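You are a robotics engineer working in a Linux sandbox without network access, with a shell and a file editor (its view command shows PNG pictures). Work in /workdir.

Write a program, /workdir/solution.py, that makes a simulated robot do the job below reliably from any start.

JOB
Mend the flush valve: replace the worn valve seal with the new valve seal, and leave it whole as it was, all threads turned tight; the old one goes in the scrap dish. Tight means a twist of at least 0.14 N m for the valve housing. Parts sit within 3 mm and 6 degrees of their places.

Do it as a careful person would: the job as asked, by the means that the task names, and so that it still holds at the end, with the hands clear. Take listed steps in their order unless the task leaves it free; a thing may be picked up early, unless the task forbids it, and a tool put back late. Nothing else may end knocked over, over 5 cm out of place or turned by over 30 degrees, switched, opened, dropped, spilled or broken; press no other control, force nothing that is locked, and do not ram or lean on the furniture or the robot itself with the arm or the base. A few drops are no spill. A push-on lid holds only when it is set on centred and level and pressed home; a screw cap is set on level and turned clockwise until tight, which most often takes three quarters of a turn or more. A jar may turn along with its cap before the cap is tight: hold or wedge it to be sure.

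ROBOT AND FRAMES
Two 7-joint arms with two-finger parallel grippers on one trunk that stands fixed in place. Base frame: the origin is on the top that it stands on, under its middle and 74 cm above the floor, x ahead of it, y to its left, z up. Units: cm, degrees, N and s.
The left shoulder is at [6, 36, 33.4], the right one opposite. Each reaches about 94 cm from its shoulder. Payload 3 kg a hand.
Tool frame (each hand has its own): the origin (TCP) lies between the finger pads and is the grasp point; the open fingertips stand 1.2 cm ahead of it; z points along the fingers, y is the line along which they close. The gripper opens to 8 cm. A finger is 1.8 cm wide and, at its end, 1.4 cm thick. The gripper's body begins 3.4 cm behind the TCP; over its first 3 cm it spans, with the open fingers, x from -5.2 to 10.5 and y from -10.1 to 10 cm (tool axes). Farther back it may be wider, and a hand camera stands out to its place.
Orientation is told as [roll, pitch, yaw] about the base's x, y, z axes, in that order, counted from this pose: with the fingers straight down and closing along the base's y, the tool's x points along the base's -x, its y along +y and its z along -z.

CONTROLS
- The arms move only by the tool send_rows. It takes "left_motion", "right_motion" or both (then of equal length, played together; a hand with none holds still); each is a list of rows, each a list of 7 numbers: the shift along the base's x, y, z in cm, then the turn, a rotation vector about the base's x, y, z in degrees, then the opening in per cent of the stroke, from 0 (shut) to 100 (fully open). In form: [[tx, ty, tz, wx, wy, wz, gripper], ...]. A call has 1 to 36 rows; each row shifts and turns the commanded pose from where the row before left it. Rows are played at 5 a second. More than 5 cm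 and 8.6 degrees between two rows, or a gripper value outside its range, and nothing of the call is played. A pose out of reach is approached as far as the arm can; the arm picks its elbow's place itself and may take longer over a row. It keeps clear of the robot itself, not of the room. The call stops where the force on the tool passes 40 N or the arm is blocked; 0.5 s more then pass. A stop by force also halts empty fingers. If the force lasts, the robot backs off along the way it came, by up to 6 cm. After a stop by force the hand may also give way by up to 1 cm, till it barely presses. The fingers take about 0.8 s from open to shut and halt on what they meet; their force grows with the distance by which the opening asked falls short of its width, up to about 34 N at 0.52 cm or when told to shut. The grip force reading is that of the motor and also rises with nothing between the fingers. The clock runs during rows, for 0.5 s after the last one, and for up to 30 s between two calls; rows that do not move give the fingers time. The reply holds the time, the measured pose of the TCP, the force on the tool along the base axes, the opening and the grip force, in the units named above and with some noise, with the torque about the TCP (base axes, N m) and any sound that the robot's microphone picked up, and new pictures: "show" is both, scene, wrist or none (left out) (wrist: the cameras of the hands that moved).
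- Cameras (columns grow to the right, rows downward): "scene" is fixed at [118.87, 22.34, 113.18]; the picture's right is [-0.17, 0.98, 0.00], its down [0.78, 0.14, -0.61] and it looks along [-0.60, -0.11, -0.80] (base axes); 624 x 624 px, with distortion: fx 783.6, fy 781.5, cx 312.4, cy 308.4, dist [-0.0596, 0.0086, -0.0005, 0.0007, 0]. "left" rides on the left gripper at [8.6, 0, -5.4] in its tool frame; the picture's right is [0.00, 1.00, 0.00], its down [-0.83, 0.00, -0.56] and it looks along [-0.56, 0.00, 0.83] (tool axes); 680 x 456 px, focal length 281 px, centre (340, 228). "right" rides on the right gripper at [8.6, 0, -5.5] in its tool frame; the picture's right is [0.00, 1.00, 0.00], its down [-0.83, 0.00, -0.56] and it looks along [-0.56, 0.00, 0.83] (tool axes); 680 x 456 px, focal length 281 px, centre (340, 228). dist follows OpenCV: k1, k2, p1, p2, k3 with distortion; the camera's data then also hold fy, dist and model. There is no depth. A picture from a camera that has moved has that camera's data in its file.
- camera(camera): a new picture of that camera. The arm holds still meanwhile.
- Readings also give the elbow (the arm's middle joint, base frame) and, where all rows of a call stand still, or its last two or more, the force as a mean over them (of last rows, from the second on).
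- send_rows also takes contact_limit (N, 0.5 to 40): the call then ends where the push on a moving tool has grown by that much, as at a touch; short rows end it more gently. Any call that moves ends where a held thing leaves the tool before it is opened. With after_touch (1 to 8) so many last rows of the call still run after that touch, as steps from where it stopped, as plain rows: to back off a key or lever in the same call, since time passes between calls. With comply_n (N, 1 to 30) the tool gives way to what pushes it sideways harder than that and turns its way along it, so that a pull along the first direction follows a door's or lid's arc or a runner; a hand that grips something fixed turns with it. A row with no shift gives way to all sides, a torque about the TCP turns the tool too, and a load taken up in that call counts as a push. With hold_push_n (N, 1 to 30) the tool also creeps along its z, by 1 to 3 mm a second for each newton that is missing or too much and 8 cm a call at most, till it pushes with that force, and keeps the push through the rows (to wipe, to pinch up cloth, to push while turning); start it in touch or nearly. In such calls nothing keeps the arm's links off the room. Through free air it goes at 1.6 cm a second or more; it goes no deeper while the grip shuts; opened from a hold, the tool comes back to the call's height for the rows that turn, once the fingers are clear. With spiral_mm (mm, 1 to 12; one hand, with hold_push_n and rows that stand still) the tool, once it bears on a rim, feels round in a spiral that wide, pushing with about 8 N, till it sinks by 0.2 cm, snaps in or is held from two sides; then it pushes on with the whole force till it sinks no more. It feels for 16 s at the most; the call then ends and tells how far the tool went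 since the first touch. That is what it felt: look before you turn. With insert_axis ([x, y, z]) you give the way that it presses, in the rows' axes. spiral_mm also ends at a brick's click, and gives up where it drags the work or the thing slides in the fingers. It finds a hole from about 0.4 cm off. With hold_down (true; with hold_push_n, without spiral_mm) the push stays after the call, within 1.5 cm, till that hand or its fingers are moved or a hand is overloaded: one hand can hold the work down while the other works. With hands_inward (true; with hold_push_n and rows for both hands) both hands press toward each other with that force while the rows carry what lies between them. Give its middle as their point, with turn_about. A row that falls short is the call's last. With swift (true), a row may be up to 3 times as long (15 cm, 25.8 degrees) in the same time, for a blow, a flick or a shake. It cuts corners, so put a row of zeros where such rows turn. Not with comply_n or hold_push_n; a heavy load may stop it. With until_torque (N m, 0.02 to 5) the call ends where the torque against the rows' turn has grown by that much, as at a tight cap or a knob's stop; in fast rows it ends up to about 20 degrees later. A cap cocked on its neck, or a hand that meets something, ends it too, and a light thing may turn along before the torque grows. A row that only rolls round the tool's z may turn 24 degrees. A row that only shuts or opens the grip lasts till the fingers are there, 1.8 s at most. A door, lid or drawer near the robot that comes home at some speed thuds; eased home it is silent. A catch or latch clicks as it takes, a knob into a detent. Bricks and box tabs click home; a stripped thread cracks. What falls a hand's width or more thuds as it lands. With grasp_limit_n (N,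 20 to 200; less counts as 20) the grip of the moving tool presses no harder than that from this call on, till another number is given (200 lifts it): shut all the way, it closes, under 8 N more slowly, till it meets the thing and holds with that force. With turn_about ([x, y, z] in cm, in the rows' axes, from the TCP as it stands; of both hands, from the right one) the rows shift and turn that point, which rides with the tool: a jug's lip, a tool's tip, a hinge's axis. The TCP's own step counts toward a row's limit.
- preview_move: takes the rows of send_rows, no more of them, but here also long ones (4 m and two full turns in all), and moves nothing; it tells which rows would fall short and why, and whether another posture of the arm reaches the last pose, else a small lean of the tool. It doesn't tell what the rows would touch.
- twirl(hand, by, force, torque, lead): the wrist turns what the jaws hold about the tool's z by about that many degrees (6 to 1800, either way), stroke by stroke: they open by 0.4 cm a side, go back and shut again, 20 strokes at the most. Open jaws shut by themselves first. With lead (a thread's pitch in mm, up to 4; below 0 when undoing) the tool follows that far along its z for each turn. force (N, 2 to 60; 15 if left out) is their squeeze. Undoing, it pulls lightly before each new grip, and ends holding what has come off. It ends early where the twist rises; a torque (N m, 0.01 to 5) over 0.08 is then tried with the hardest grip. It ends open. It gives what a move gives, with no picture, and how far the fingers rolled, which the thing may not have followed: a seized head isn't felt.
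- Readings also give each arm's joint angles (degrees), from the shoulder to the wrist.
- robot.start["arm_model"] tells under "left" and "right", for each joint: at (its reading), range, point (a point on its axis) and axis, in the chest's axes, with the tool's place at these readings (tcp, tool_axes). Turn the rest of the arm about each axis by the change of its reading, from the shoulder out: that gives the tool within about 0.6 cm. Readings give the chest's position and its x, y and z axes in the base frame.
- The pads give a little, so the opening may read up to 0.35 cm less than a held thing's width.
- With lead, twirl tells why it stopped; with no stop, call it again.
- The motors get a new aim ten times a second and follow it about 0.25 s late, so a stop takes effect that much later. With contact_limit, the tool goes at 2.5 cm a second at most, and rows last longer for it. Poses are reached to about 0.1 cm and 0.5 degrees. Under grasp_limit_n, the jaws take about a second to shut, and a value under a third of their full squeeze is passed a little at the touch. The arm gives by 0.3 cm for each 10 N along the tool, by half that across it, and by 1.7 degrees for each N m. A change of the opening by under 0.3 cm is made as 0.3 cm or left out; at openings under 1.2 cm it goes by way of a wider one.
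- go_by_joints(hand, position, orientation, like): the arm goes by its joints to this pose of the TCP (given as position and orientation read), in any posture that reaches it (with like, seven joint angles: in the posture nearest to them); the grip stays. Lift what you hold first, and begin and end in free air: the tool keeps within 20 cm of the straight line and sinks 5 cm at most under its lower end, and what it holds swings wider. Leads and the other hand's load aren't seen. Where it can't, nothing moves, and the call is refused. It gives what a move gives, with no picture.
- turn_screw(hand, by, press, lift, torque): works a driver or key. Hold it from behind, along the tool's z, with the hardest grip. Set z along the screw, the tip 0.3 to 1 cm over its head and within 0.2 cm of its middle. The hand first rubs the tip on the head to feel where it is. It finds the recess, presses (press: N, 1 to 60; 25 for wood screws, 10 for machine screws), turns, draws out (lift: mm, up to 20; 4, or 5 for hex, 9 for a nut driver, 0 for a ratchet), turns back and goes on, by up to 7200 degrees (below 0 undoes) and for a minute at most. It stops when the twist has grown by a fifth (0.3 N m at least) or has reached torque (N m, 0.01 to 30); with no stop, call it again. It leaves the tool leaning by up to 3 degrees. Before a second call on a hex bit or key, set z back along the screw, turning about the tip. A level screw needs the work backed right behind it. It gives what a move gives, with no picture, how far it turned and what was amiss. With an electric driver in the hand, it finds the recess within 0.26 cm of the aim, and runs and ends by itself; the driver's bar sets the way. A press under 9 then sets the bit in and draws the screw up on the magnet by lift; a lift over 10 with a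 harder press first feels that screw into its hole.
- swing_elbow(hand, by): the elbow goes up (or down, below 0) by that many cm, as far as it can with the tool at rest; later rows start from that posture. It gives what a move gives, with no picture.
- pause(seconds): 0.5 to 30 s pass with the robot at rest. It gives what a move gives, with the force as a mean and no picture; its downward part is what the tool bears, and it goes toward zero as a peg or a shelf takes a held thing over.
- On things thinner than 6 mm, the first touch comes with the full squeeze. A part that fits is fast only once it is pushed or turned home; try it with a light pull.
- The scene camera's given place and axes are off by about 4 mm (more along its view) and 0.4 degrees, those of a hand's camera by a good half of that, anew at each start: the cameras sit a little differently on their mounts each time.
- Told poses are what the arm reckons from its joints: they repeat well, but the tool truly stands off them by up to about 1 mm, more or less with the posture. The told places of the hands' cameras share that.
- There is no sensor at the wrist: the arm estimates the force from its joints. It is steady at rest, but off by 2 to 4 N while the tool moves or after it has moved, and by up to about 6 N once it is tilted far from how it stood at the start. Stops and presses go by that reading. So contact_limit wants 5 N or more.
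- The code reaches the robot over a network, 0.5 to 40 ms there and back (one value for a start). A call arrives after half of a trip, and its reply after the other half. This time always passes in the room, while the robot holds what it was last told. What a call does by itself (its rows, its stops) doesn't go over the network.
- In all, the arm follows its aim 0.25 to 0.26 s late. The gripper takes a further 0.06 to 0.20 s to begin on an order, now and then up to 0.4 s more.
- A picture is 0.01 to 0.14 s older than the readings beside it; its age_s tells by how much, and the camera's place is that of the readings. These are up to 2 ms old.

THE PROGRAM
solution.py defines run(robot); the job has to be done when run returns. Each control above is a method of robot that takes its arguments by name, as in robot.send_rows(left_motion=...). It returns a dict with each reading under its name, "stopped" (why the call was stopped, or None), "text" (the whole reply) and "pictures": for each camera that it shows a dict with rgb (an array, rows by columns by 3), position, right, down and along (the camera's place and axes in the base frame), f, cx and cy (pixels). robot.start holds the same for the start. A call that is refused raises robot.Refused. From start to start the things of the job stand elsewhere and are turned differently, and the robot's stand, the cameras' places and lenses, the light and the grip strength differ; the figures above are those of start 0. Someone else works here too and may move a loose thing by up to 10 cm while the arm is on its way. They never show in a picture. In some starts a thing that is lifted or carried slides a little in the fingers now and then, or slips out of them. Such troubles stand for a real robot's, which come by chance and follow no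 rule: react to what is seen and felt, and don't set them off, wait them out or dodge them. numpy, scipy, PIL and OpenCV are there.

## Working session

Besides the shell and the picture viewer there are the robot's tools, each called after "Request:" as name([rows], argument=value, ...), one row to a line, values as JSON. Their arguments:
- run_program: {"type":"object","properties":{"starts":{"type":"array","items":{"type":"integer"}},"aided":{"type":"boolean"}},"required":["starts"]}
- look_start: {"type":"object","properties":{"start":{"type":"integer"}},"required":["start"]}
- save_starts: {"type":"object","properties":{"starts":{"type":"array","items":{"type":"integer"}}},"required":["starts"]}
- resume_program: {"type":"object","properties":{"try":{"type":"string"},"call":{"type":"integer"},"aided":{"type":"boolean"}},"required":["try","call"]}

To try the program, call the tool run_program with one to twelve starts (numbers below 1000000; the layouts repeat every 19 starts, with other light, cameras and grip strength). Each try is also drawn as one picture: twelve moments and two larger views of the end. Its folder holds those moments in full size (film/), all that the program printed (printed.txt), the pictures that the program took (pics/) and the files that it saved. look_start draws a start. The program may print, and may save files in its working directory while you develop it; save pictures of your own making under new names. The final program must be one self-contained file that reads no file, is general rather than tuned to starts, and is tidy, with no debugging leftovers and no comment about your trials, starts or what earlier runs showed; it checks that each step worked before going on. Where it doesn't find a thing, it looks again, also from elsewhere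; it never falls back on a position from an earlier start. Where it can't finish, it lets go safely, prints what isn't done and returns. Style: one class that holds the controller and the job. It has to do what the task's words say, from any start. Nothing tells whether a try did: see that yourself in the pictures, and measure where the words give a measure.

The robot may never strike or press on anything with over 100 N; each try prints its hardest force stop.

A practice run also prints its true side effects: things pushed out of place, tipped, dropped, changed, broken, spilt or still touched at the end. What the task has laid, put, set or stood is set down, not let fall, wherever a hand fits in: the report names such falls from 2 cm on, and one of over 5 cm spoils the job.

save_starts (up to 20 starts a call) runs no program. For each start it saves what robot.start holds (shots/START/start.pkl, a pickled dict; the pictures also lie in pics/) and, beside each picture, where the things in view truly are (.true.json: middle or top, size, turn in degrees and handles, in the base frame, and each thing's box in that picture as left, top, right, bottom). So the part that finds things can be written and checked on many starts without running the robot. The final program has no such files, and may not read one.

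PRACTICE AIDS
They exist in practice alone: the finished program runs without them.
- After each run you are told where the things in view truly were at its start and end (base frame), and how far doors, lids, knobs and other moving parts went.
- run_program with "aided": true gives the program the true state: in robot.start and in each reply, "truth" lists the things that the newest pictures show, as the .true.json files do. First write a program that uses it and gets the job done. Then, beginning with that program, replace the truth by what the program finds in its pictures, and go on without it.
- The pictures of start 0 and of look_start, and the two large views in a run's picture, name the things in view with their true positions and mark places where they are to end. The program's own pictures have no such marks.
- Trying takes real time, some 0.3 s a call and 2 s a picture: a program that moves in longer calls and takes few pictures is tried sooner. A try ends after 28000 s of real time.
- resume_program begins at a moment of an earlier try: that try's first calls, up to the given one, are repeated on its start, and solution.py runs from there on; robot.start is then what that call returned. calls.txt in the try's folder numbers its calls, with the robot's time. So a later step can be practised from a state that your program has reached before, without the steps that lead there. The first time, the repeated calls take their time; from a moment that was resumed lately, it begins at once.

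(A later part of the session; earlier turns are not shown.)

```bash
cd /workdir && cat src/e_see.py src/f_plan.py src/g_hand.py
```

```text
    # ------------------------------------------------------------------ seeing

    def snap(self, hand):
        """A view from the hand's camera, with a mask of what its fingers hide."""
        reply = self.robot.camera(camera=hand)
        self.note(hand, reply)
        picture, tool = reply["pictures"][hand], self.pose(hand)
        told = make_pose(picture["position"], np.transpose([picture[k] for k in ("right", "down", "along")]))
        on_hand = np.linalg.inv(tool) @ told
        view = dict(hand=hand, tool=tool, on_hand=on_hand, camera=tool @ self.mounts[hand] @ on_hand,
                    f=picture["f"], centre=np.array([picture["cx"], picture["cy"]]),
                    rgb=picture["rgb"], tint=tints(picture["rgb"]),
                    hidden=np.zeros(picture["rgb"].shape[:2], np.uint8))
        for corners in finger_solids(self.width(hand)):
            cover(view["hidden"], view, placed(tool, corners))
        view["hidden"] = cv2.dilate(view["hidden"], np.ones((3, 3), np.uint8))
        return view

    def calibrate(self, hand, views):
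        """Find how the camera truly sits from its finger pads, which stay dark in every view."""
        grey = np.max([view["rgb"].mean(2) for view in views], 0)
        bench = dict(views[0], camera=views[0]["on_hand"], hidden=0 * views[0]["hidden"])
        pads, half = finger_solids(self.width(hand))[:2], self.width(hand) / 2 + 0.2
        dark = lookup(grey, project(bench, np.mean(pads, 1))).mean()
        bench["pad"] = np.clip((dark + 70 - grey) / 50, 0, 1)
        solids = [(None, box((-1, 1), (-half, half), (-0.6, 1.3)))] + [("pad", pad) for pad in pads]
        freedoms = np.vstack([np.eye(6)[:3], np.append(np.zeros(3), bench["camera"][:3, 2])])
        pose = fit([bench], solids, np.eye(4), freedoms, 0.4)
        if clearness([bench], solids, pose) > 0.5:
            self.mounts[hand] = np.linalg.inv(pose)
        for view in views:
            view["camera"] = view["tool"] @ self.mounts[hand] @ view["on_hand"]

    def chart(self, views):
        """Map the table: space is free wherever a camera has seen bare wood through it."""
        cells = np.moveaxis(np.indices(MAP_SHAPE), 0, -1) * MAP_CELL + MAP_CORNER
        clear = np.zeros(MAP_SHAPE, bool)
        for view in views:
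            wood = ndimage.distance_transform_edt(cv2.medianBlur(likeness(view, "wood"), 5) > 0.5)
            depth = (cells - view["camera"][:3, 3]) @ view["camera"][:3, 2]
            clear |= lookup(wood, project(view, cells)) * depth / view["f"] > 0.7
        patches, _ = ndimage.label(clear[..., 0])
        bare = clear[..., 0] & (np.bincount(patches.ravel())[patches] > 40)
        table = np.zeros(bare.shape, np.uint8)
        cv2.fillConvexPoly(table, cv2.convexHull(cv2.findNonZero(bare.astype(np.uint8))), 1)
        self.inland = ndimage.distance_transform_edt(np.pad(table, 1))[1:-1, 1:-1] * MAP_CELL
        standing = ~clear[..., 0] & (self.inland > MAP_CELL)
        known = [(*pose[:2, 3], 8.5) for pose in self.things.values()]
        for x, y, radius in known + [(x, y, radius + 2.5) for x, y, radius, _ in TRUNK_POSTS]:
            standing &= np.hypot(cells[..., 0, 0] - x, cells[..., 0, 1] - y) > radius
        solid = ~clear & ndimage.binary_opening(standing)[..., None] & (cells[..., 2] < TALLEST)
        solid = ndimage.binary_propagation(solid & (cells[..., 2] == 0), np.ones((3, 3, 3)), solid)
        solid = np.logical_or.accumulate(solid[..., ::-1], 2)[..., ::-1]
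        self.free_space = ndimage.distance_transform_edt(~solid) * MAP_CELL

    def solids(self, name):
        """The model of a thing; that of the valve has the parts that now show on it."""
        if name != "valve":
            return SOLIDS[name]
        shown = [part for part in SEATS if part in self.stack
                 and ("housing" not in self.stack or part in ("button", "housing", "base"))]
        return [(None if part == "worn seal" else colour, corners + UP * self.stack[part])
                for part in shown for colour, corners in SOLIDS[part]]

    def spot(self, views, name, around, radius):
        """Note where the views show a thing near a place; tells whether they do."""
        solids = self.solids(name)
        guess = make_pose(at_height(around, 0), self.things.get(name, np.eye(4))[:3, :3])
        pose, score = search(views, solids, guess, radius)
        if score < 0.45:
            return False
        if "seal" in name:
            ring = pose[:3, 3] + 3.6 * heading(AZIMUTHS)
            if max(lookup(likeness(view, "wood"), project(view, ring)).mean() for view in views) < 0.4:
                pose = fit(views, solids, shifted(pose, UP * TRAY_FLOOR), ON_TABLE[:2])
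        if name in self.things:  # the outline does not tell how a round thing is turned
            change = wrapped(yaw_of(pose) - yaw_of(self.things[name]), 180) * (name == "valve")
            pose = make_pose(pose[:3, 3], turned(self.things[name], change)[:3, :3])
        self.things[name] = pose
        return True

    def without_load(self, view):
        """The view with what the hand carries masked out."""
        load, hidden = self.loads[view["hand"]], view["hidden"].copy()
        for _, corners in self.solids(load["name"]) if load else ():
            cover(hidden, view, placed(view["tool"] @ load["grip"], corners * 1.1))
        return dict(view, hidden=hidden)

    def look(self, hand, name):
        """Look at a thing, if need be from elsewhere; tells how far it is from where it was."""
        before = self.things[name]
        view = self.snap(hand)
        if self.loads[hand]:
            self.check_load(view)
        views = [self.without_load(view)]
        if not (self.spot(views, name, before[:3, 3], 2) or self.spot(views, name, before[:3, 3], 14)):
            self.hunt(hand, name, before[:3, 3])
            return np.inf
        return np.linalg.norm((self.things[name] - before)[:2, 3])

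    def hunt(self, hand, name, around):
        """Look for a thing from high up, from more and more places."""
        self.withdraw(hand)
        views = []
        for offset in ((0, 0), (15, 0), (0, 15), (0, -15), (-12, 0)):
            poses = [hand_pose(at_height(around[:2] + offset, z), AZIMUTHS, 34) for z in (34, 44)]
            try:
                self.go_to(hand, np.concatenate(poses))
            except RuntimeError:
                continue
            views.append(self.without_load(self.snap(hand)))
            if self.spot(views, name, around, 15 + 8 * len(views)):
                return
        raise RuntimeError(f"the {name} is nowhere to be seen")

    def held_solids(self, hand):
        name = self.loads[hand]["name"]
        if name == "button":
            return [("plain", body((1.69, 1.9)))]
        squash = min(self.width(hand) / 4.25, 1) if name == "seal" else 1
        return [(colour, corners * (1, squash, 1)) for colour, corners in self.solids(name)]

    def learn_load(self, view):
        """See how a thing sits in the fingers while it still stands level at a known height."""
        load = self.loads[view["hand"]]
        solids, pose = self.held_solids(view["hand"]), view["tool"] @ load["grip"]
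        start = turned(pose, stance(view["tool"])[0] - yaw_of(pose))
        level = fit([view], solids, start, IN_HAND[:2], 0.6)
        load["grip"] = np.linalg.inv(view["tool"]) @ make_pose(level[:3, 3], pose[:3, :3])
        load["seen"] = np.linalg.inv(view["tool"]) @ fit([view], solids, level, IN_HAND[:3], 0.2)

    def check_load(self, view):
        """Follow how far a carried thing has slid in the fingers, or tipped if it clearly has."""
        load = self.loads[view["hand"]]
        if "seen" in load:
            solids, before = self.held_solids(view["hand"]), view["tool"] @ load["seen"]
            pose = fit([view], solids, before, IN_HAND, 0.8)
            if np.linalg.norm(turn_between(before, pose)) < (4 if "seal" in load["name"] else 2):
                pose = fit([view], solids, make_pose(pose[:3, 3], before[:3, :3]), IN_HAND[:3], 0.3)
            seen = np.linalg.inv(view["tool"]) @ pose
            load["grip"], load["seen"] = seen @ np.linalg.inv(load["seen"]) @ load["grip"], seen

    def valve_follows(self, hand, rise):
        """Raise the hand a little with what it grips; tells whether the valve's base comes along."""
        self.nudge(hand, rise)
        view, base = self.without_load(self.snap(hand)), self.things["valve"]
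        scores = [clearness([view], SOLIDS["base"], fit([view], SOLIDS["base"], pose, ON_TABLE, 0.3))
                  for pose in (base, shifted(base, UP * rise))]
        return scores[1] > scores[0]

    # ------------------------------------------------------------------ choosing how and where

    def place(self, name):
        return self.things[name][:3, 3]

    def either_hand(self, paths, hands=HANDS, **conditions):
        """Options for these paths while the other hand waits, the easiest first."""
        options = [option for hand in hands
                   for option in self.options(hand, paths, self.resting[OTHER[hand]], **conditions)]
        return sorted(options, key=self.effort)

    def grip_options(self, name, pose, lean=0.0, hands=HANDS):
        """Ways to grip a thing that stands in this pose, numbered by their turn about it."""
        kind = "base" if name == "valve" and "housing" not in self.stack else name
        lift = 18 - pose[2, 3] if pose[2, 3] > 2 else 12
        paths = [down_to(grip_pose(kind, pose[:3, 3], yaw_of(pose) + turn, lean), lift) for turn in AZIMUTHS]
        return self.either_hand(paths, hands, skip=(name, "valve" if pose[2, 3] > 2 else "tray"))

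    def carry_option(self, name, target, leans=(0,), keep_yaw=False):
        """The way to grip a loose thing so that the same hand can stand it at the target."""
        for lean in leans:
            ends = {(end["hand"], end["number"] * keep_yaw): end["merit"]
                    for end in self.grip_options(name, target, lean)[::-1]}
            starts = [(self.effort(start) - ends[key], start)
                      for start in self.grip_options(name, self.things[name], lean)
                      if (key := (start["hand"], start["number"] * keep_yaw)) in ends]
            if starts:
                return min(starts, key=lambda item: item[0])[1]
        return None

    def twist_options(self, place):
        """Ways to come down on the housing and turn it by a stroke, anticlockwise."""
        grips = grip_pose("valve", at_height(place, 0), AZIMUTHS)
        paths = [np.concatenate([down_to(grip, 16), line(grip, turned(grip, STROKE), turn_step=24)])
                 for grip in grips]
        return self.either_hand(paths, skip=("valve",))

    def partner_paths(self, part, place, azimuth):
        """How the pulling hand may come down on a part, given the azimuth of the holding hand."""
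        turns, lean = ((-40, -20, 0, 20, 40), 0) if part == "button" else ((160, 180, 200), 45)
        return [down_to(grip_pose(part, at_height(place, SEATS[part]), azimuth + turn, lean), 21 - SEATS[part])
                for turn in turns]

    def pairing(self, part, place):
        """The best options for one hand to hold the valve at a place while the other pulls a part."""
        close = dict(skip=("valve",), close_work=True)
        paths = [polyline(*holder_poses(place, azimuth, 7), holder_poses(place, azimuth, 12.9)[2])
                 for azimuth in AZIMUTHS]
        pairs = []
        for hand in HANDS:
            for hold in self.options(hand, paths, **close):
                partner = self.partner_paths(part, place, AZIMUTHS[hold["number"]])
                for pull in self.options(OTHER[hand], partner, self.balls(hand, hold["trace"][::2]), **close):
                    pairs.append((dict(hold, other=self.balls(pull["hand"], pull["trace"])), pull))
        return max(pairs, key=lambda pair: pair[0]["merit"] + pair[1]["merit"], default=None)

    def elbow_room(self, place):
        """The least margin of the work that is still to be done on a valve at this place."""
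        pairs = [self.pairing(part, place) for part in ("button", "worn seal") if part in self.stack]
        twists = self.twist_options(place)
        if None in pairs or not twists:
            return -1.0
        return min([max(twist["margin"] for twist in twists)] + [o["margin"] for pair in pairs for o in pair])

    def free_spots(self, name, near, wanted):
        """Bare places on the table for a thing, the roomiest and nearest first."""
        cells = np.argwhere(self.inland[::2, ::2] > 8) * 2
        spots = np.pad(cells * MAP_CELL, ((0, 0), (0, 1))) + MAP_CORNER
        room = self.room(spots, skip=(name,))
        merits = np.minimum(room, wanted) - 0.15 * np.linalg.norm(spots - at_height(near, 0), axis=1)
        chosen = []
        for i in np.argsort(-merits):
            if room[i] > THING_POSTS[name][0][0] + 4 and all(np.linalg.norm(spots[i] - s) > 5 for s in chosen):
                chosen.append(spots[i])
                yield make_pose(spots[i], np.eye(3))

    # ------------------------------------------------------------------ handling

    def hover(self, name, plan):
        """Bring a hand over a thing by a plan, which is made anew while the thing is found moved."""
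        for _ in range(4):
            option = plan()
            if option is None:
                raise RuntimeError(f"no hand has room to work at the {name}")
            self.rest(OTHER[option["hand"]])
            self.travel(option)
            if self.look(option["hand"], name) < 1.2:
                return option
        raise RuntimeError(f"the {name} does not stay in its place")

    def close_on(self, hand, kind):
        self.jaws(hand, 0)
        if abs(self.width(hand) - GRIPS[kind][1]) > (0.65 if "seal" in kind else 0.4):
            raise RuntimeError(f"the {hand} hand has missed the {kind}")

    def grasp(self, option, name, kind, seat=0.0):
        """Come down from above on a thing, or on a part that sits that high on it, and grip it."""
        hand, (azimuth, lean) = option["hand"], stance(option["path"][0])
        grip_height, width, height = GRIPS[kind]
        self.jaws(hand, width + 2.2)
        over = max(self.place(name)[2] + seat + height, ROD_TIP * (name == "valve")) + 3
        self.move(hand, lifted_to(grip_pose(kind, self.place(name), azimuth, lean), over), 2)
        if self.look(hand, name) > 1.2:
            raise RuntimeError(f"the {name} has moved")
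        goal = grip_pose(kind, self.place(name) + UP * seat, azimuth, lean)
        self.move(hand, lifted_to(goal, over - 1), 1)
        self.creep(hand, shifted(goal, UP * 0.6))
        self.feel(hand, goal, 7, 0.2)
        self.close_on(hand, kind)

    def take(self, hand, name, pose):
        """Note that the hand has a thing, which stands in this pose, between its fingers."""
        self.loads[hand] = dict(name=name, grip=np.linalg.inv(self.pose(hand)) @ pose, width=self.width(hand))
        if name not in ("valve", "worn seal"):
            self.learn_load(self.snap(hand))

    def pick(self, name, plan):
        """Lift a loose thing; tells with which hand."""
        option = self.hover(name, plan)
        hand = option["hand"]
        self.grasp(option, name, "base" if name == "valve" and "housing" not in self.stack else name)
        self.take(hand, name, self.things[name])
        del self.things[name]
        self.move(hand, shifted(self.aim[hand], UP * 12), 2)
        return hand

    def carrying(self, name):
        return next((hand for hand in HANDS if self.loads[hand] and self.loads[hand]["name"] == name), None)

    def put_options(self, hand, target, turns=AZIMUTHS, lift=12, skip=()):
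        """Ways for the hand to bring what it carries down to the target, turned by any of these."""
        to_tool = np.linalg.inv(self.loads[hand]["grip"])
        paths = [down_to(turned(target, turn) @ to_tool, lift) for turn in turns]
        return self.either_hand(paths, (hand,), skip=skip)

    def tool_over(self, hand, foot):
        """The hand's pose that has its load upright on this place, turned as it is now."""
        grip = self.loads[hand]["grip"]
        return make_pose(foot, spin(UP, yaw_of(self.aim[hand] @ grip))) @ np.linalg.inv(grip)

    def let_go(self, hand):
        self.bear(hand, 0)
        self.jaws(hand, max(self.width(hand), GRIPS[self.loads[hand]["name"]][1]) + 1.6)
        self.loads[hand] = None
        self.aim[hand] = self.pose(hand)

    def set_down(self, hand, foot):
        """Stand what the hand carries on the place below it, and see that it stands."""
        load = self.loads[hand]
        self.check_load(self.snap(hand))
        goal = self.tool_over(hand, foot)
        self.move(hand, shifted(goal, UP * 3), 2)
        self.creep(hand, shifted(goal, UP * 1.0))
        if not self.feel(hand, shifted(goal, -UP), 5):
            raise RuntimeError(f"nothing bears the {load['name']}")
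        self.things[load["name"]] = make_pose(foot, spin(UP, yaw_of(self.pose(hand) @ load["grip"])))
        self.let_go(hand)
        self.move(hand, shifted(self.aim[hand], UP * 12), 2)
        self.look(hand, load["name"])

    def park(self, hand):
        """Stand what the hand carries where it is in the way of nothing that is still to do."""
        name, valve = self.loads[hand]["name"], self.place("valve")
        needed = min(self.elbow_room(valve), 2) - 0.5
        over_seat = shifted(self.things["valve"], UP * SEATS[name])
        spots = [(self.effort(options[0]) + rank / 20, target, options[0])
                 for rank, target in enumerate(itertools.islice(self.free_spots(name, valve, 13), 40))
                 if (options := self.put_options(hand, target, AZIMUTHS[::2]))]
        for _, target, option in sorted(spots, key=lambda spot: spot[0]):
            self.things[name] = target
            fine = (self.elbow_room(valve) >= needed and self.carry_option(name, over_seat)
                    and ("seal" not in self.things or self.seal_option()))
            del self.things[name]
            if fine:
                self.travel(option)
                return self.set_down(hand, target[:3, 3])
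        raise RuntimeError(f"there is no place for the {name}")

    def seal_option(self):
        """A way to lift the new seal, with the hand leaning no more than it must."""
        for lean in (0, 20, 40, -20, 55):
            for option in self.grip_options("seal", self.things["seal"], lean):
                return option
        return None

    def withdraw(self, hand):
        """Take a hand up and out from between the things, letting go of all but its load."""
        self.aim[hand] = self.pose(hand)
        azimuth, lean = stance(self.aim[hand])
        if not self.loads[hand] and self.opening[hand] == 0:
            self.bear(hand, 0)
            self.jaws(hand, self.width(hand) + 1.6)
        if lean > 70 and self.aim[hand][2, 3] < 16:
            gap = (self.place("valve") - self.aim[hand][:3, 3]) @ heading(azimuth)
            self.move(hand, shifted(self.aim[hand], -heading(azimuth) * max(12 - gap, 0)), 1.5)
        foot = self.aim[hand] @ (self.loads[hand]["grip"] if self.loads[hand] else np.eye(4))
        if foot[2, 3] < 17:
            self.move(hand, shifted(self.aim[hand], UP * (19 - foot[2, 3])), 1.5)
```

```bash
cd /workdir && cat src/h_job.py src/i_run.py src/z_run.py dev/d1.py dev/x1.py
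```

```text
    # ------------------------------------------------------------------ the steps of the job

    def survey(self):
        """Look over the table with both hands, find the things and map the rest."""
        for hand in HANDS:
            self.move(hand, lifted_to(self.aim[hand], 44))
        self.rest("left")
        views = []
        for shift in ((0, 0, 0), (8, 10, 4), (-6, 16, 0)):
            for hand in ("right", "left"):
                own = []
                for lookout in LOOKOUTS:
                    self.go_to(hand, hand_pose(on_side(hand, np.add(lookout, shift)), AZIMUTHS, 34))
                    own.append(self.snap(hand))
                self.rest(hand)
                self.calibrate(hand, own)
                views += own
            missing = [name for name in ("valve", "seal", "dish") if not self.spot(views, name, (35, 0), 55)]
            if not missing:
                self.things["tray"], self.home = self.things["seal"], self.things["valve"]
                return self.chart(views)
        raise RuntimeError(f"the {missing[0]} is nowhere to be seen")

    def shift_valve(self, target, keep_yaw):
        if not self.carrying("valve"):
            self.pick("valve", lambda: self.carry_option("valve", target, (0, 15, 30), keep_yaw))
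        hand = self.carrying("valve")
        options = self.put_options(hand, target, (0,) if keep_yaw else AZIMUTHS)
        options = options or self.put_options(hand, target, (-10, 10))
        if not options:
            raise RuntimeError("the valve cannot be stood there")
        self.travel(options[0])
        self.set_down(hand, target[:3, 3])

    def make_room(self):
        """Move the valve if both hands cannot work on it where it stands."""
        if "valve" in self.things and self.elbow_room(self.place("valve")) >= 0.5:
            return
        sites = []
        for target in itertools.islice(self.free_spots("valve", (42, 0), 16), 40):
            margin = self.elbow_room(target[:3, 3])
            if margin > 0 and (self.carrying("valve") or self.carry_option("valve", target, (0, 15, 30))):
                sites.append((margin, target))
                if margin > 2.5:
                    break
        if not sites:
            raise RuntimeError("there is no room to work on the valve")
        self.shift_valve(max(sites, key=lambda site: site[0])[1], False)

    def meet(self, part, leader):
        """Bring the first of the holding (0) and the pulling (1) hand to the valve; tells both options."""
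        pair = []

        def plan():
            self.make_room()
            pair[:] = self.pairing(part, self.place("valve")) or (None, None)
            return pair[leader]

        self.hover("valve", plan)
        return pair

    def swept(self, option):
        """The balls of an arm along a path that it is about to follow."""
        trace, _ = self.follow(option["hand"], self.joints(option["hand"])[None], option["path"][None])
        return self.balls(option["hand"], trace[0])

    def hold_valve(self, hand, azimuth, kind, height):
        """From behind the valve, grip its housing or its rod with a level hand."""
        self.jaws(hand, GRIPS[kind][1] + 2)
        self.move(hand, holder_poses(self.place("valve"), azimuth, height)[1], 2)
        if kind == "housing" and self.look(hand, "valve") > 1.2:
            raise RuntimeError("the valve has moved")
        goal = holder_poses(self.place("valve"), azimuth, height)[2]
        self.move(hand, shifted(goal, -4.5 * heading(azimuth)), 2)
        self.creep(hand, goal)
        self.close_on(hand, kind)

    def pull_button(self):
        """One hand holds the housing down while the other pulls the button off."""
        if "button" in self.stack:
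            hold, _ = self.meet("button", 0)
            holder, azimuth = hold["hand"], AZIMUTHS[hold["number"]]
            self.hold_valve(holder, azimuth, "housing", 7)
            hand, paths = OTHER[holder], self.partner_paths("button", self.place("valve"), azimuth)
            options = self.options(hand, paths, self.standing(holder), skip=("valve",), close_work=True)
            if not options:
                raise RuntimeError("the second hand has no room")
            self.travel(options[0])
            self.grasp(options[0], "valve", "button", SEATS["button"])
            seated = shifted(self.things["valve"], UP * SEATS["button"])
            grip = np.linalg.inv(self.pose(hand)) @ seated
            self.nudge(hand, 4.5, 0.15)
            self.close_on(hand, "button")
            self.aim[hand] = self.pose(hand)
            self.take(hand, "button", self.aim[hand] @ grip)
            del self.stack["button"]
            self.withdraw(hand)
            self.withdraw(holder)
        self.put_aside("button")

    def put_aside(self, part):
        hand = self.carrying(part)
        if hand:
            self.rest(OTHER[hand])
            self.park(hand)

    def stroke(self, hand, degrees, push, rate):
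        """Turn the gripped housing while pressing the valve on the table, and follow the thread.

        Tells how far the base has turned along, which it does once the twist beats its friction.
        """
        start, before = self.aim[hand], yaw_of(self.things["valve"])
        self.bear(hand, push)
        goal = turned(self.aim[hand], degrees)
        stopped = self.send(hand, line(self.aim[hand], goal, turn_step=rate), until_torque=0.7)
        if stopped and "torque" not in stopped:
            raise RuntimeError(f"the {hand} hand was stopped in a turn: {stopped}")
        went = turn_between(start, self.aim[hand])[2]
        self.bear(hand, 0)
        self.jaws(hand, 8)
        self.look(hand, "valve")
        along = wrapped(yaw_of(self.things["valve"]) - before - went / 2, 180) + went / 2
        self.things["valve"] = turned(self.things["valve"], before + along - yaw_of(self.things["valve"]))
        self.screwed = max(self.screwed + along - went, -360)
        self.stack["housing"] = SEATS["housing"] + 0.6 * np.clip(1 - self.screwed / THREAD, 0, 1)
        return along

    def regrip(self, hand, azimuth):
        """Turn the open hand round the housing to this azimuth, and grip again."""
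        self.aim[hand] = self.pose(hand)
        goal = grip_pose("housing", self.place("valve") + UP * self.stack["housing"], azimuth)
        self.glide(hand, line(self.aim[hand], goal, turn_step=20))
        self.move(hand, goal)
        self.close_on(hand, "housing")

    def unscrew_housing(self):
        """Turn the housing off, pressing the valve on the table so that it does not turn along."""
        if "housing" in self.stack:
            option = self.hover("valve", lambda: first(self.twist_options(self.place("valve"))))
            hand, azimuth = option["hand"], stance(option["path"][0])[0]
            self.grasp(option, "valve", "housing", self.stack["housing"])
            for count in range(16):
                if self.screwed > THREAD - 20:
                    self.stroke(hand, 40, 33 if count else 24, 5)
                else:
                    self.stroke(hand, STROKE, 8, 16)
                self.regrip(hand, azimuth)
                if self.screwed < -30:
                    self.take(hand, "housing", shifted(self.things["valve"], UP * self.stack["housing"]))
                    if not self.valve_follows(hand, 1.5):
                        break
                    self.loads[hand] = None
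                    self.nudge(hand, -1.5)
                    self.screwed = 100
            else:
                raise RuntimeError("the housing does not come off")
            del self.stack["housing"]
            self.move(hand, shifted(self.aim[hand], UP * 14), 1)
        self.put_aside("housing")

    def lift_plunger(self):
        """Draw the plunger, with the float on it, off the rod."""
        if "plunger" in self.stack:
            def seated():
                return shifted(self.things["valve"], UP * SEATS["plunger"])

            option = self.hover("valve", lambda: first(self.grip_options("plunger", seated())))
            hand = option["hand"]
            self.grasp(option, "valve", "plunger", SEATS["plunger"])
            self.take(hand, "plunger", seated())
            del self.stack["plunger"]
            self.move(hand, shifted(self.aim[hand], UP * 13), 1)
        self.put_aside("plunger")

    def pull_worn_seal(self):
        """Draw the worn seal up the rod, which the other hand holds first above and then below it."""
        if "worn seal" not in self.stack:
            return
        hold, pull = self.meet("worn seal", 1)
        holder, hand, azimuth = hold["hand"], pull["hand"], AZIMUTHS[hold["number"]]
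        hold["other"] = self.swept(pull)
        self.grasp(pull, "valve", "worn seal", self.stack["worn seal"])
        grip = np.linalg.inv(self.pose(hand)) @ shifted(self.things["valve"], UP * self.stack["worn seal"])
        self.travel(hold)
        for height, reach in ((ROD_TIP - 0.9, 8.9), (7.0, ROD_TIP + 2.5)):
            if self.stack["worn seal"] < reach - 0.6:
                self.hold_valve(holder, azimuth, "base", height)
                self.nudge(hand, reach - self.stack["worn seal"], 0.2)
                self.bear(hand, 0)
                self.stack["worn seal"] = (self.pose(hand) @ grip)[2, 3]
                self.close_on(hand, "worn seal")
                self.jaws(holder, 1.6)
                self.move(holder, holder_poses(self.place("valve"), azimuth, height)[1], 1.5)
        self.aim[hand] = self.pose(hand)
        self.take(hand, "worn seal", self.aim[hand] @ grip)
        del self.stack["worn seal"]
        self.withdraw(hand)
        self.withdraw(holder)

    def scrap_worn_seal(self):
        """Lay the worn seal in the dish, by way of the table if that hand cannot get there."""
        def target():
            return shifted(self.things["dish"], UP * TRAY_FLOOR)

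        hand = self.carrying("worn seal")
        if hand:
            self.rest(OTHER[hand])
        if hand and not self.put_options(hand, target(), skip=("dish",)):
            self.park(hand)
        if not self.carrying("worn seal"):
            hand = self.pick("worn seal", lambda: self.carry_option("worn seal", target(), (0, 20, 40)))
        self.hover("dish", lambda: first(self.put_options(hand, target(), skip=("dish",))))
        azimuth, lean = stance(self.aim[hand])
        self.set_down(hand, target()[:3, 3] - heading(azimuth) * lean / 45)
        if np.linalg.norm((self.place("worn seal") - self.place("dish"))[:2]) > 3.5:
            raise RuntimeError("the worn seal is not in the dish")

    def bring(self, part, turn=None):
        """Carry a part to just over the tip of the rod, if need be at a given turn; tells the hand."""
        def seated():
            return turned(shifted(self.things["valve"], UP * SEATS[part]), turn or 0)

        def pick_plan():
            return self.carry_option(part, seated(), keep_yaw=turn is not None) or self.carry_option(part, seated())

        def put_plan():
            ways = [self.put_options(hand, seated(), turns, 18 - SEATS[part], ("valve",))
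                    for turns in ((AZIMUTHS,) if turn is None else ((0,), AZIMUTHS))]
            return first(itertools.chain(*ways))

        if part == "seal" and not self.carrying(part) and pick_plan() is None:
            self.park(self.pick(part, self.seal_option))
        hand = self.carrying(part) or self.pick(part, pick_plan)
        self.hover("valve", put_plan)
        for height in (1.6, 0.9, 0.4):
            self.move(hand, self.tool_over(hand, self.place("valve") + UP * (ROD_TIP + height)), 0.5)
        return hand

    def foot_height(self, hand):
        return (self.pose(hand) @ self.loads[hand]["grip"])[2, 3]

    def sink(self, hand, height, limit, step=0.15):
        """Lower the load's foot to this height, unless it takes too much; tells where it got."""
        drop = self.foot_height(hand) - height
        self.feel(hand, shifted(self.aim[hand], -UP * drop), limit, step)
        self.nudge(hand, 0)
        return self.foot_height(hand)

    def thread_on(self, hand, height, force):
        """Get the load over the tip of the rod down to this height, feeling round if it catches."""
        if self.sink(hand, height - force / 2 / STIFFNESS, force) < height + 0.4:
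            return
        self.bear(hand, 2)
        self.send(hand, self.aim[hand][None].repeat(3, 0), hold_push_n=force, spiral_mm=5)
        self.aim[hand] = self.pose(hand)
        if self.foot_height(hand) > height + 0.4 and self.sink(hand, height - 0.5, force) > height + 0.4:
            raise RuntimeError(f"the {self.loads[hand]['name']} does not go on the rod")

    def leave_on(self, hand, height):
        self.stack[self.loads[hand]["name"]] = height
        self.let_go(hand)
        self.withdraw(hand)
        self.look(hand, "valve")

    def fit_seal(self):
        """Start the new seal on the rod, and press it on with the fingertips, which sets it level."""
        if "seal" not in self.stack:
            hand = self.bring("seal")
            self.thread_on(hand, 12.7, 22)
            self.bear(hand, 0)
            self.leave_on(hand, self.foot_height(hand))
        option = self.hover("valve", lambda: first(self.grip_options("valve", self.things["valve"])))
        hand, azimuth = option["hand"], stance(option["path"][0])[0]
        self.jaws(hand, 1.5)
        for height in (18.0, 16.8):
            self.move(hand, hand_pose(at_height(self.place("valve"), height), azimuth), 2)
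        self.feel(hand, lifted_to(self.aim[hand], 11.6), 30, 0.2)
        self.bear(hand, 0)
        self.stack["seal"] = self.pose(hand)[2, 3] - FINGERTIPS - GRIPS["seal"][2]
        self.withdraw(hand)
        if self.stack["seal"] > 10.8:
            raise RuntimeError("the seal does not slide down the rod")

    def fit_plunger(self):
        if "plunger" not in self.stack:
            hand = self.bring("plunger")
            self.thread_on(hand, 12.9, 7)
            self.sink(hand, SEATS["plunger"] - 2.5, 30, 0.2)
            self.bear(hand, 3)
            self.check_load(self.snap(hand))
            self.stack["seal"] = self.foot_height(hand) - GRIPS["seal"][2]
            if self.stack["seal"] > SEATS["seal"] + 0.35:
                raise RuntimeError("the seal has not gone home")
            self.stack["seal"] = SEATS["seal"]
            self.leave_on(hand, SEATS["plunger"])

    def set_housing_on(self):
        if "housing" not in self.stack:
            hand = self.bring("housing")
            self.sink(hand, 5.0, 9, 0.45)
            if self.sink(hand, 1.8, 8) > 3.3:
                raise RuntimeError("the housing does not go down on its thread")
            self.screwed = 0
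            self.leave_on(hand, SEATS["housing"] + 0.6)

    def tighten_housing(self):
        """Turn the housing on till the base turns along, which under this push takes some 0.35 N m."""
        option = self.hover("valve", lambda: first(self.twist_options(self.place("valve"))))
        hand, azimuth = option["hand"], stance(option["path"][-1])[0]
        self.grasp(option, "valve", "housing", self.stack["housing"])
        self.jaws(hand, 8)
        for _ in range(20):
            self.regrip(hand, azimuth)
            degrees = np.clip(THREAD - 10 - self.screwed, 30, STROKE)
            if self.stroke(hand, -degrees, 22, degrees / 8) < -6 and self.screwed > THREAD - 150:
                self.stack["housing"] = SEATS["housing"]
                return self.withdraw(hand)
        raise RuntimeError("the housing does not get tight")

    def fit_button(self):
        """Press the button on until it snaps, or holds when it is pulled."""
        hand = self.bring("button", 0)
        self.thread_on(hand, SEATS["button"] + 0.5, 9)
        self.heard = ""
        self.sink(hand, SEATS["button"] - 2, 30, 0.1)
        self.bear(hand, 0)
        if "snap" not in self.heard:
            if not self.valve_follows(hand, 1.2):
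                raise RuntimeError("the button does not hold")
            self.nudge(hand, -1.2)
        self.leave_on(hand, SEATS["button"])

    def return_valve(self):
        """Stand the valve back as it stood, if the work has moved or turned it."""
        if "valve" in self.things:
            off = np.linalg.inv(self.home) @ self.things["valve"]
            if np.linalg.norm(off[:2, 3]) < 3 and abs(yaw_of(off)) < 18:
                return
        self.shift_valve(self.home, True)

    def clear_hands(self):
        for hand in HANDS:
            self.withdraw(hand)
        for hand in HANDS:
            self.rest(hand)

    def steps(self):
        return [("look over the table", self.survey),
                ("pull the button off", self.pull_button),
                ("unscrew the housing", self.unscrew_housing),
                ("lift the plunger off", self.lift_plunger),
                ("pull the worn seal off", self.pull_worn_seal),
                ("lay the worn seal in the scrap dish", self.scrap_worn_seal),
                ("put the new seal on", self.fit_seal),
                ("push the seal home with the plunger", self.fit_plunger),
                ("set the housing on", self.set_housing_on),
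                ("turn the housing tight", self.tighten_housing),
                ("press the button on", self.fit_button),
                ("stand the valve back in its place", self.return_valve),
                ("take the hands clear", self.clear_hands)]

    # ------------------------------------------------------------------ running the job

    def attempt(self, action, *arguments):
        """Do something; tells whether it worked, and prints why if it did not."""
        try:
            action(*arguments)
        except (RuntimeError, self.robot.Refused) as setback:
            print(f"Setback: {setback}")
            return False
        return True

    def recover(self):
        """Take the hands clear, and look for whatever has slipped from them."""
        for hand in sorted(HANDS, key=lambda hand: stance(self.pose(hand))[1] < 70):
            self.withdraw(hand)
        while self.dropped:
            hand, name = self.dropped[0]
            self.hunt(hand, name, self.place(name))
            del self.dropped[0]

    def carry_out(self, step):
        for _ in range(5):
            if self.attempt(step):
                return True
            if not any(self.attempt(self.recover) for _ in range(3)):
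                break
        return False

    def work(self):
        steps = self.steps()
        for done, (_, step) in enumerate(steps):
            if not self.carry_out(step):
                for hand in HANDS:
                    self.attempt(self.put_aside, self.loads[hand] and self.loads[hand]["name"])
                self.attempt(self.clear_hands)
                print("Not done: " + "; ".join(title for title, _ in steps[done:]) + ".")
                return
        print("The flush valve is mended.")


def run(robot):
    ValveJob(robot).work()

import pickle, time, glob, traceback
np.set_printoptions(precision=2,suppress=True,linewidth=200)
_log=open('log.txt','w'); _print=print
def print(*a): _print(*a,file=_log,flush=True)
TRUE={"valve":"valve base","seal":"new valve seal","worn seal":"worn valve seal","plunger":"valve plunger","housing":"valve housing","button":"flush button","dish":"scrap dish"}
class Proxy:
    def __init__(s,robot): s.r=robot; s.start=robot.start; s.Refused=robot.Refused; s.n=0; s.truth={}; s.upd(robot.start)
    def upd(s,r):
        for t in (r.get('truth') or []):
            if t['name'] not in s.truth or 'foot_top_z' in t: s.truth[t['name']]=t
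    def __getattr__(s,k):
        def f(**a):
            r=getattr(s.r,k)(**a); s.n+=1; s.upd(r)
            if k!='camera':
                h='left' if 'left_motion' in a or a.get('hand')=='left' else 'right'
                ex=' '.join(l for l in r['text'].split('\n') if not l.startswith(("left_","right_","chest","clock","left joints","right joints","stops so")))
                o={x:y for x,y in a.items() if not x.endswith('motion')}
                print(f"   .{s.n} {r['clock']:.0f}s {h[0]} {len(a.get(h+'_motion',[]))} {o or ''} p{r[h+'_position']} o{r[h+'_orientation']} f{r[h+'_force']} tz{r[h+'_ft_torque'][2]} w{r[h+'_gripper_width']} {ex[:260]}")
            return r
        return f
class Dev(ValveJob):
    def tr(s,name):
        t=s.robot.truth.get(TRUE.get(name))
        if not t or 'foot_top_z' not in t: return None
        return np.array([*t['centre'][:2],t['foot_top_z'][0]]),t['yaw'],t['tilt']
    def snap(s,hand):
        v=super().snap(hand)
        pickle.dump(dict({k:x for k,x in v.items() if k!='tint'},truth=dict(s.robot.truth),things=dict(s.things),stack=dict(s.stack),loads=pickle.loads(pickle.dumps(s.loads)),width=s.width(hand)),open(f'v{s.robot.n:03d}.pkl','wb'))
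        return v
    def spot(s,views,name,around,radius):
        ok=super().spot(views,name,around,radius)
        t=s.tr(name)
        if ok: print(f'  spot#{s.robot.n}',name,radius,s.place(name),round(yaw_of(s.things[name]),1),*(('err',s.place(name)-t[0],'yaw',t[1],'tilt',t[2]) if t else ()))
        else: print(f'  spot#{s.robot.n}',name,radius,'NOT FOUND',t)
        return ok
    def showload(s,view,tag):
        l=s.loads[view['hand']]; p=view['tool']@l['grip']; t=s.tr(l['name'])
        print(f'  {tag}#{s.robot.n}',l['name'],p[:3,3],'up',p[:2,2],*(('err',p[:3,3]-t[0],'yaw',round(yaw_of(p)),t[1],'tilt',t[2]) if t else ()))
    def learn_load(s,view): super().learn_load(view); s.showload(view,'learn')
    def check_load(s,view): super().check_load(view); s.showload(view,'check')
    def stroke(s,h,d,p,r):
        a=super().stroke(h,d,p,r); print('  stroke',d,p,'along',round(a,1),'screwed',round(s.screwed),'housing',s.tr('housing')); return a
    def change_posture(s,o):
        print('  POSTURE',o['hand'],s.joints(o['hand']),'->',np.round(o['trace'][0])); ok=super().change_posture(o); print("  ->",ok,s.joints(o["hand"])); return ok
    def key(s,r): return (r['clock'],*r['left_joint angles'],*r['right_joint angles'])
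    def save(s,k):
        pickle.dump((s.key(s.reading),k,s.robot.n,s.robot.truth,{a:b for a,b in s.__dict__.items() if a not in('robot','reading')}),open(f'state_{k}.pkl','wb'))
        pickle.dump(dict(s.__dict__,robot=None,reading={a:b for a,b in s.reading.items() if a!='pictures'}),open(f'full_{k}.pkl','wb'))
    def recover(s):
        pickle.dump(dict(s.__dict__,robot=None,reading={a:b for a,b in s.reading.items() if a!='pictures'}),open(f'full_r{s.robot.n}.pkl','wb')); super().recover()
def run(robot):
    p=Proxy(robot); first=0
    if robot.start['clock']>0:
        j=Dev.__new__(Dev); j.robot=p; j.reading=dict(robot.start); best=None
        for f in sorted(glob.glob('/workdir/runs/*/state_*.pkl'))[::-1][:150]:
            d=pickle.load(open(f,'rb')); e=np.abs(np.subtract(d[0],j.key(robot.start)))[1:].max()+.1*abs(d[0][0]-robot.start['clock'])
            if best is None or e<best[0]: best=(e,f,d)
        print('resume',best[:2]); _,first,p.n,p.truth,state=best[2]; j.dropped=[]; j.__dict__.update(state)
    else: j=Dev(p)
    if 'main' in globals(): return main(j)
    for k,(title,step) in enumerate(j.steps()):
        if k<first: continue
        j.save(k); print('STEP',k,title,'call',p.n,'t',j.reading['clock'])
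        try: ok=j.carry_out(step)
        except Exception:
            print(traceback.format_exc()); _print(traceback.format_exc()[-300:]); ok=False
        if not ok: _print('FAILED',title); print('FAILED',title); break
    for c in ('scene','left','right'): p.camera(camera=c)
    print('END',*[(n,*j.tr(n)) for n in TRUE if j.tr(n)])
def main(j):
    h='right'; j.aim[h]=j.pose(h); j.opening[h]=0; j.idle_force[h]=0
    def tr():
        j.snap(h); print('      T',j.tr('seal'),j.tr('valve'))
    j.jaws(h,6); tr()
    az=stance(j.aim[h])[0]
    j.move(h,hand_pose([51.3,-15.3,16.5],az)); j.jaws(h,1.5); tr()
    for i in range(12):
        j.nudge(h,-.4,.2); tr()
        if j.push(h)>26: break
    j.bear(h,0); j.jaws(h,3); j.move(h,lifted_to(j.aim[h],18)); tr()
```

```bash
cd /workdir && cat tmp/ed.py tmp/out.sh tmp/vw.py tmp/v1.py tmp/t3.py tmp/t4.py tmp/p5.py; nproc; free -g
```

```text
def rep(p,a,b,n=1):
    p='/workdir/'+(p if '/' in p else 'src/'+p+'.py'); s=open(p).read()
    assert s.count(a)>=1,('missing',p,a[:60])
    assert n!=1 or s.count(a)==1,('twice',p,a[:60])
    open(p,'w').write(s.replace(a,b))
def redo(p,name,b):
    """replace a whole function/method"""
    import re
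    p='/workdir/src/'+p+'.py'; s=open(p).read()
    m=re.search(r'^( *)def '+name+r'\(.*?(?=^\1?(?:def |class |# -----)|^[A-Z_]+ = |\Z)',s,re.S|re.M); assert m,name
    ind=m.group(1); start=m.start()
    lines=s[start:].split('\n'); k=1
    while k<len(lines) and (not lines[k].strip() or lines[k].startswith(ind+' ')): k+=1
    while not lines[k-1].strip(): k-=1
    new=s[:start]+(b.strip('\n')+'\n' if b.strip() else '')+'\n'.join(lines[k+(0 if b.strip() else 1):])
    open(p,'w').write(new)
#!/bin/bash
# out.sh run_dir_name [from step] [all]
d=/workdir/runs/$1; f=$d/log.txt
awk -v s="STEP ${2:-0} " 'index($0,s)==1{p=1} p' $f | grep -v "^  File\|^    [a-z~^ ]\|^Traceback" | { if [ -n "$3" ]; then cat; else grep -v "^   \.[0-9]"; fi; } | sed 's/stopped in row \([0-9]*\).*got/STOP\1/; s/, /,/g; s/  */ /g' | cut -c1-${W:-200}; tail -1 $d/calls.txt
import sys,pickle,cv2,numpy as np
# vw.py out cols run:n[:x0,y0,x1,y1] ...
ims=[]
for a in sys.argv[3:]:
    p=a.split(':'); v=pickle.load(open(f'runs/{p[0]}/v{int(p[1]):03d}.pkl','rb')); im=v['rgb'][:,:,::-1]
    if len(p)>2:
        x0,y0,x1,y1=map(int,p[2].split(',')); im=im[y0:y1,x0:x1]
    im=cv2.resize(im,(600,int(600*im.shape[0]/im.shape[1])),interpolation=cv2.INTER_CUBIC).copy()
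    cv2.putText(im,a,(5,15),0,.5,(0,255,0),1); ims.append(im)
c=int(sys.argv[2]); H=max(i.shape[0] for i in ims)
ims=[np.pad(i,((0,H-i.shape[0]),(0,0),(0,0))) for i in ims]
while len(ims)%c: ims.append(ims[0]*0)
cv2.imwrite(sys.argv[1],np.vstack([np.hstack(ims[i:i+c]) for i in range(0,len(ims),c)]))
import types
exec(open('tmp/v0.py').read())
exec(''.join(open(f).read() for f in sorted(glob.glob('src/[b-y]_*.py'))))
TRUE={"valve":"valve base","seal":"new valve seal","worn seal":"worn valve seal","plunger":"valve plunger","housing":"valve housing","button":"flush button","dish":"scrap dish"}
def vload(run,n):
    v=pickle.load(open(f'runs/{run}/v{n:03d}.pkl','rb')); v['tint']=tints(v['rgb'])
    j=ValveJob.__new__(ValveJob); j.things=dict(v['things']); j.stack=v['stack']; j.loads=v['loads']; j.reading={v['hand']+'_gripper_width':v['width']}
    return j,v
def tpose(v,name):
    t=v['truth'][TRUE[name]]; return make_pose([*t['centre'][:2],t['foot_top_z'][0]],spin(UP,t['yaw']))
def crop(im,c,r,z=1):
    x,y=(np.array(c)*z).astype(int); r=int(r*z); return np.pad(im,((r,r),(r,r),(0,0)))[max(y,0):max(y,0)+2*r,max(x,0):max(x,0)+2*r]
def sload(run,k,n=None):
    j=ValveJob.__new__(ValveJob)
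    import os
    if os.path.exists(f'runs/{run}/full_{k}.pkl'): j.__dict__.update(pickle.load(open(f'runs/{run}/full_{k}.pkl','rb')))
    else:
        d=pickle.load(open(f'runs/{run}/state_{k}.pkl','rb')); j.__dict__.update(d[4]); j.reading={'left_joint angles':d[0][1:8],'right_joint angles':d[0][8:15]}
    if n:
        v=pickle.load(open(f'runs/{run}/v{n:03d}.pkl','rb')); j.things=v['things']; j.stack=v['stack']; j.loads=v['loads']
    return j
def showmap(j,f,marks=()):
    top=(j.free_space<=0).sum(2)*MAP_CELL
    im=cv2.applyColorMap(np.uint8(np.clip(top*9,0,255)),cv2.COLORMAP_VIRIDIS); im[j.inland==0]//=3
    z=7; im=cv2.resize(im,None,fx=z,fy=z,interpolation=cv2.INTER_NEAREST)
    P=lambda p:tuple(int((p[k]-MAP_CORNER[k])/MAP_CELL*z+z/2) for k in(1,0))
    for x,y,r,_ in TRUNK_POSTS: cv2.circle(im,P((x,y)),int(r/MAP_CELL*z),(200,200,200),1)
    for n,p in j.things.items():
        cv2.circle(im,P(p[:3,3]),int(THING_POSTS[n][0][0]/MAP_CELL*z),(0,0,255),1); cv2.putText(im,n,P(p[:3,3]),0,.4,(255,255,255))
    for p,t in marks: cv2.putText(im,t,P(p),0,.35,(0,255,255))
    cv2.imwrite(f,im)
import pickle,sys
for a in sys.argv[1:]:
    r,n=a.split(':'); v=pickle.load(open(f'runs/{r}/v{int(n):03d}.pkl','rb'))
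    print(a,[(k.replace('valve ',''),t['centre'],t.get('tilt'),t.get('foot_top_z')) for k,t in v['truth'].items() if any(x in k for x in('base','worn'))])
exec(open('tmp/v1.py').read())
j=sload('031_start1',3,173); print(j.things.keys(),j.stack,j.loads.keys())
hand=j.carrying('plunger'); j.stack.pop('plunger',None); valve=j.place('valve'); name='plunger'
print(hand,valve,j.elbow_room(valve),j.seal_option() is not None)
over_seat = shifted(j.things["valve"], UP * SEATS[name]); marks=[]
for rank,target in enumerate(itertools.islice(j.free_spots(name, valve, 13), 12)):
    o=j.put_options(hand,target,AZIMUTHS[::2]); j.things[name]=target
    print(target[:2,3],len(o),j.elbow_room(valve),j.carry_option(name,over_seat) is not None,len(j.grip_options(name,over_seat)),len(j.grip_options(name,target)),j.seal_option() is not None); del j.things[name]
    marks.append((target[:3,3],str(rank)))
showmap(j,'tmp/a.png',marks)
import types
exec(open('tmp/v0.py').read())
exec(''.join(open(f).read() for f in sorted(glob.glob('src/[b-y]_*.py'))))
def make(i):
    s=pickle.load(open(f'shots/{i}/start.pkl','rb'))
    j=ValveJob(types.SimpleNamespace(start=s))
    M={h:calib(i,h) for h in HANDS}
    V=[load(f'surv/{i}/{h}{k}.pkl',M) for h in HANDS for k in range(3)]
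    for n in("valve","seal","dish"): assert j.spot(V,n,(35,0),55)
    j.things['tray']=j.home=j.things['seal']; j.chart(V)
    j.reading.update(pickle.load(open(f'surv/{i}/scene.pkl','rb'))['state'])
    j.resting={h:j.standing(h) for h in HANDS}
    return j
if __name__=='__main__':
  for i in map(int,sys.argv[1:] or range(19)):
    j=make(i); t=time.time(); V=j.place('valve')
    o=f'{i} V {V[:2]} room {j.elbow_room(V):.1f}'
    for p in('button','worn seal'):
        r=j.pairing(p,V); o+=f' | {p[:4]} '+(f"H {r[0]['hand']} {AZIMUTHS[r[0]['number']]:.0f} {r[0]['margin']:.1f} {r[1]['margin']:.1f}" if r else '-')
    s=j.seal_option(); o+=' | seal '+(f"{s['hand']} lean {stance(s['path'][0])[1]:.0f} m {s['margin']:.1f}" if s else 'NONE')
    c=j.carry_option('seal',shifted(j.things['valve'],UP*3.4)); o+=' direct '+str(c and c['hand'])
    print(o,'t',round(time.time()-t,1))
2
               total        used        free      shared  buff/cache   available
Mem:               3           0           3           0           0           3
Swap:              0           0           0
```

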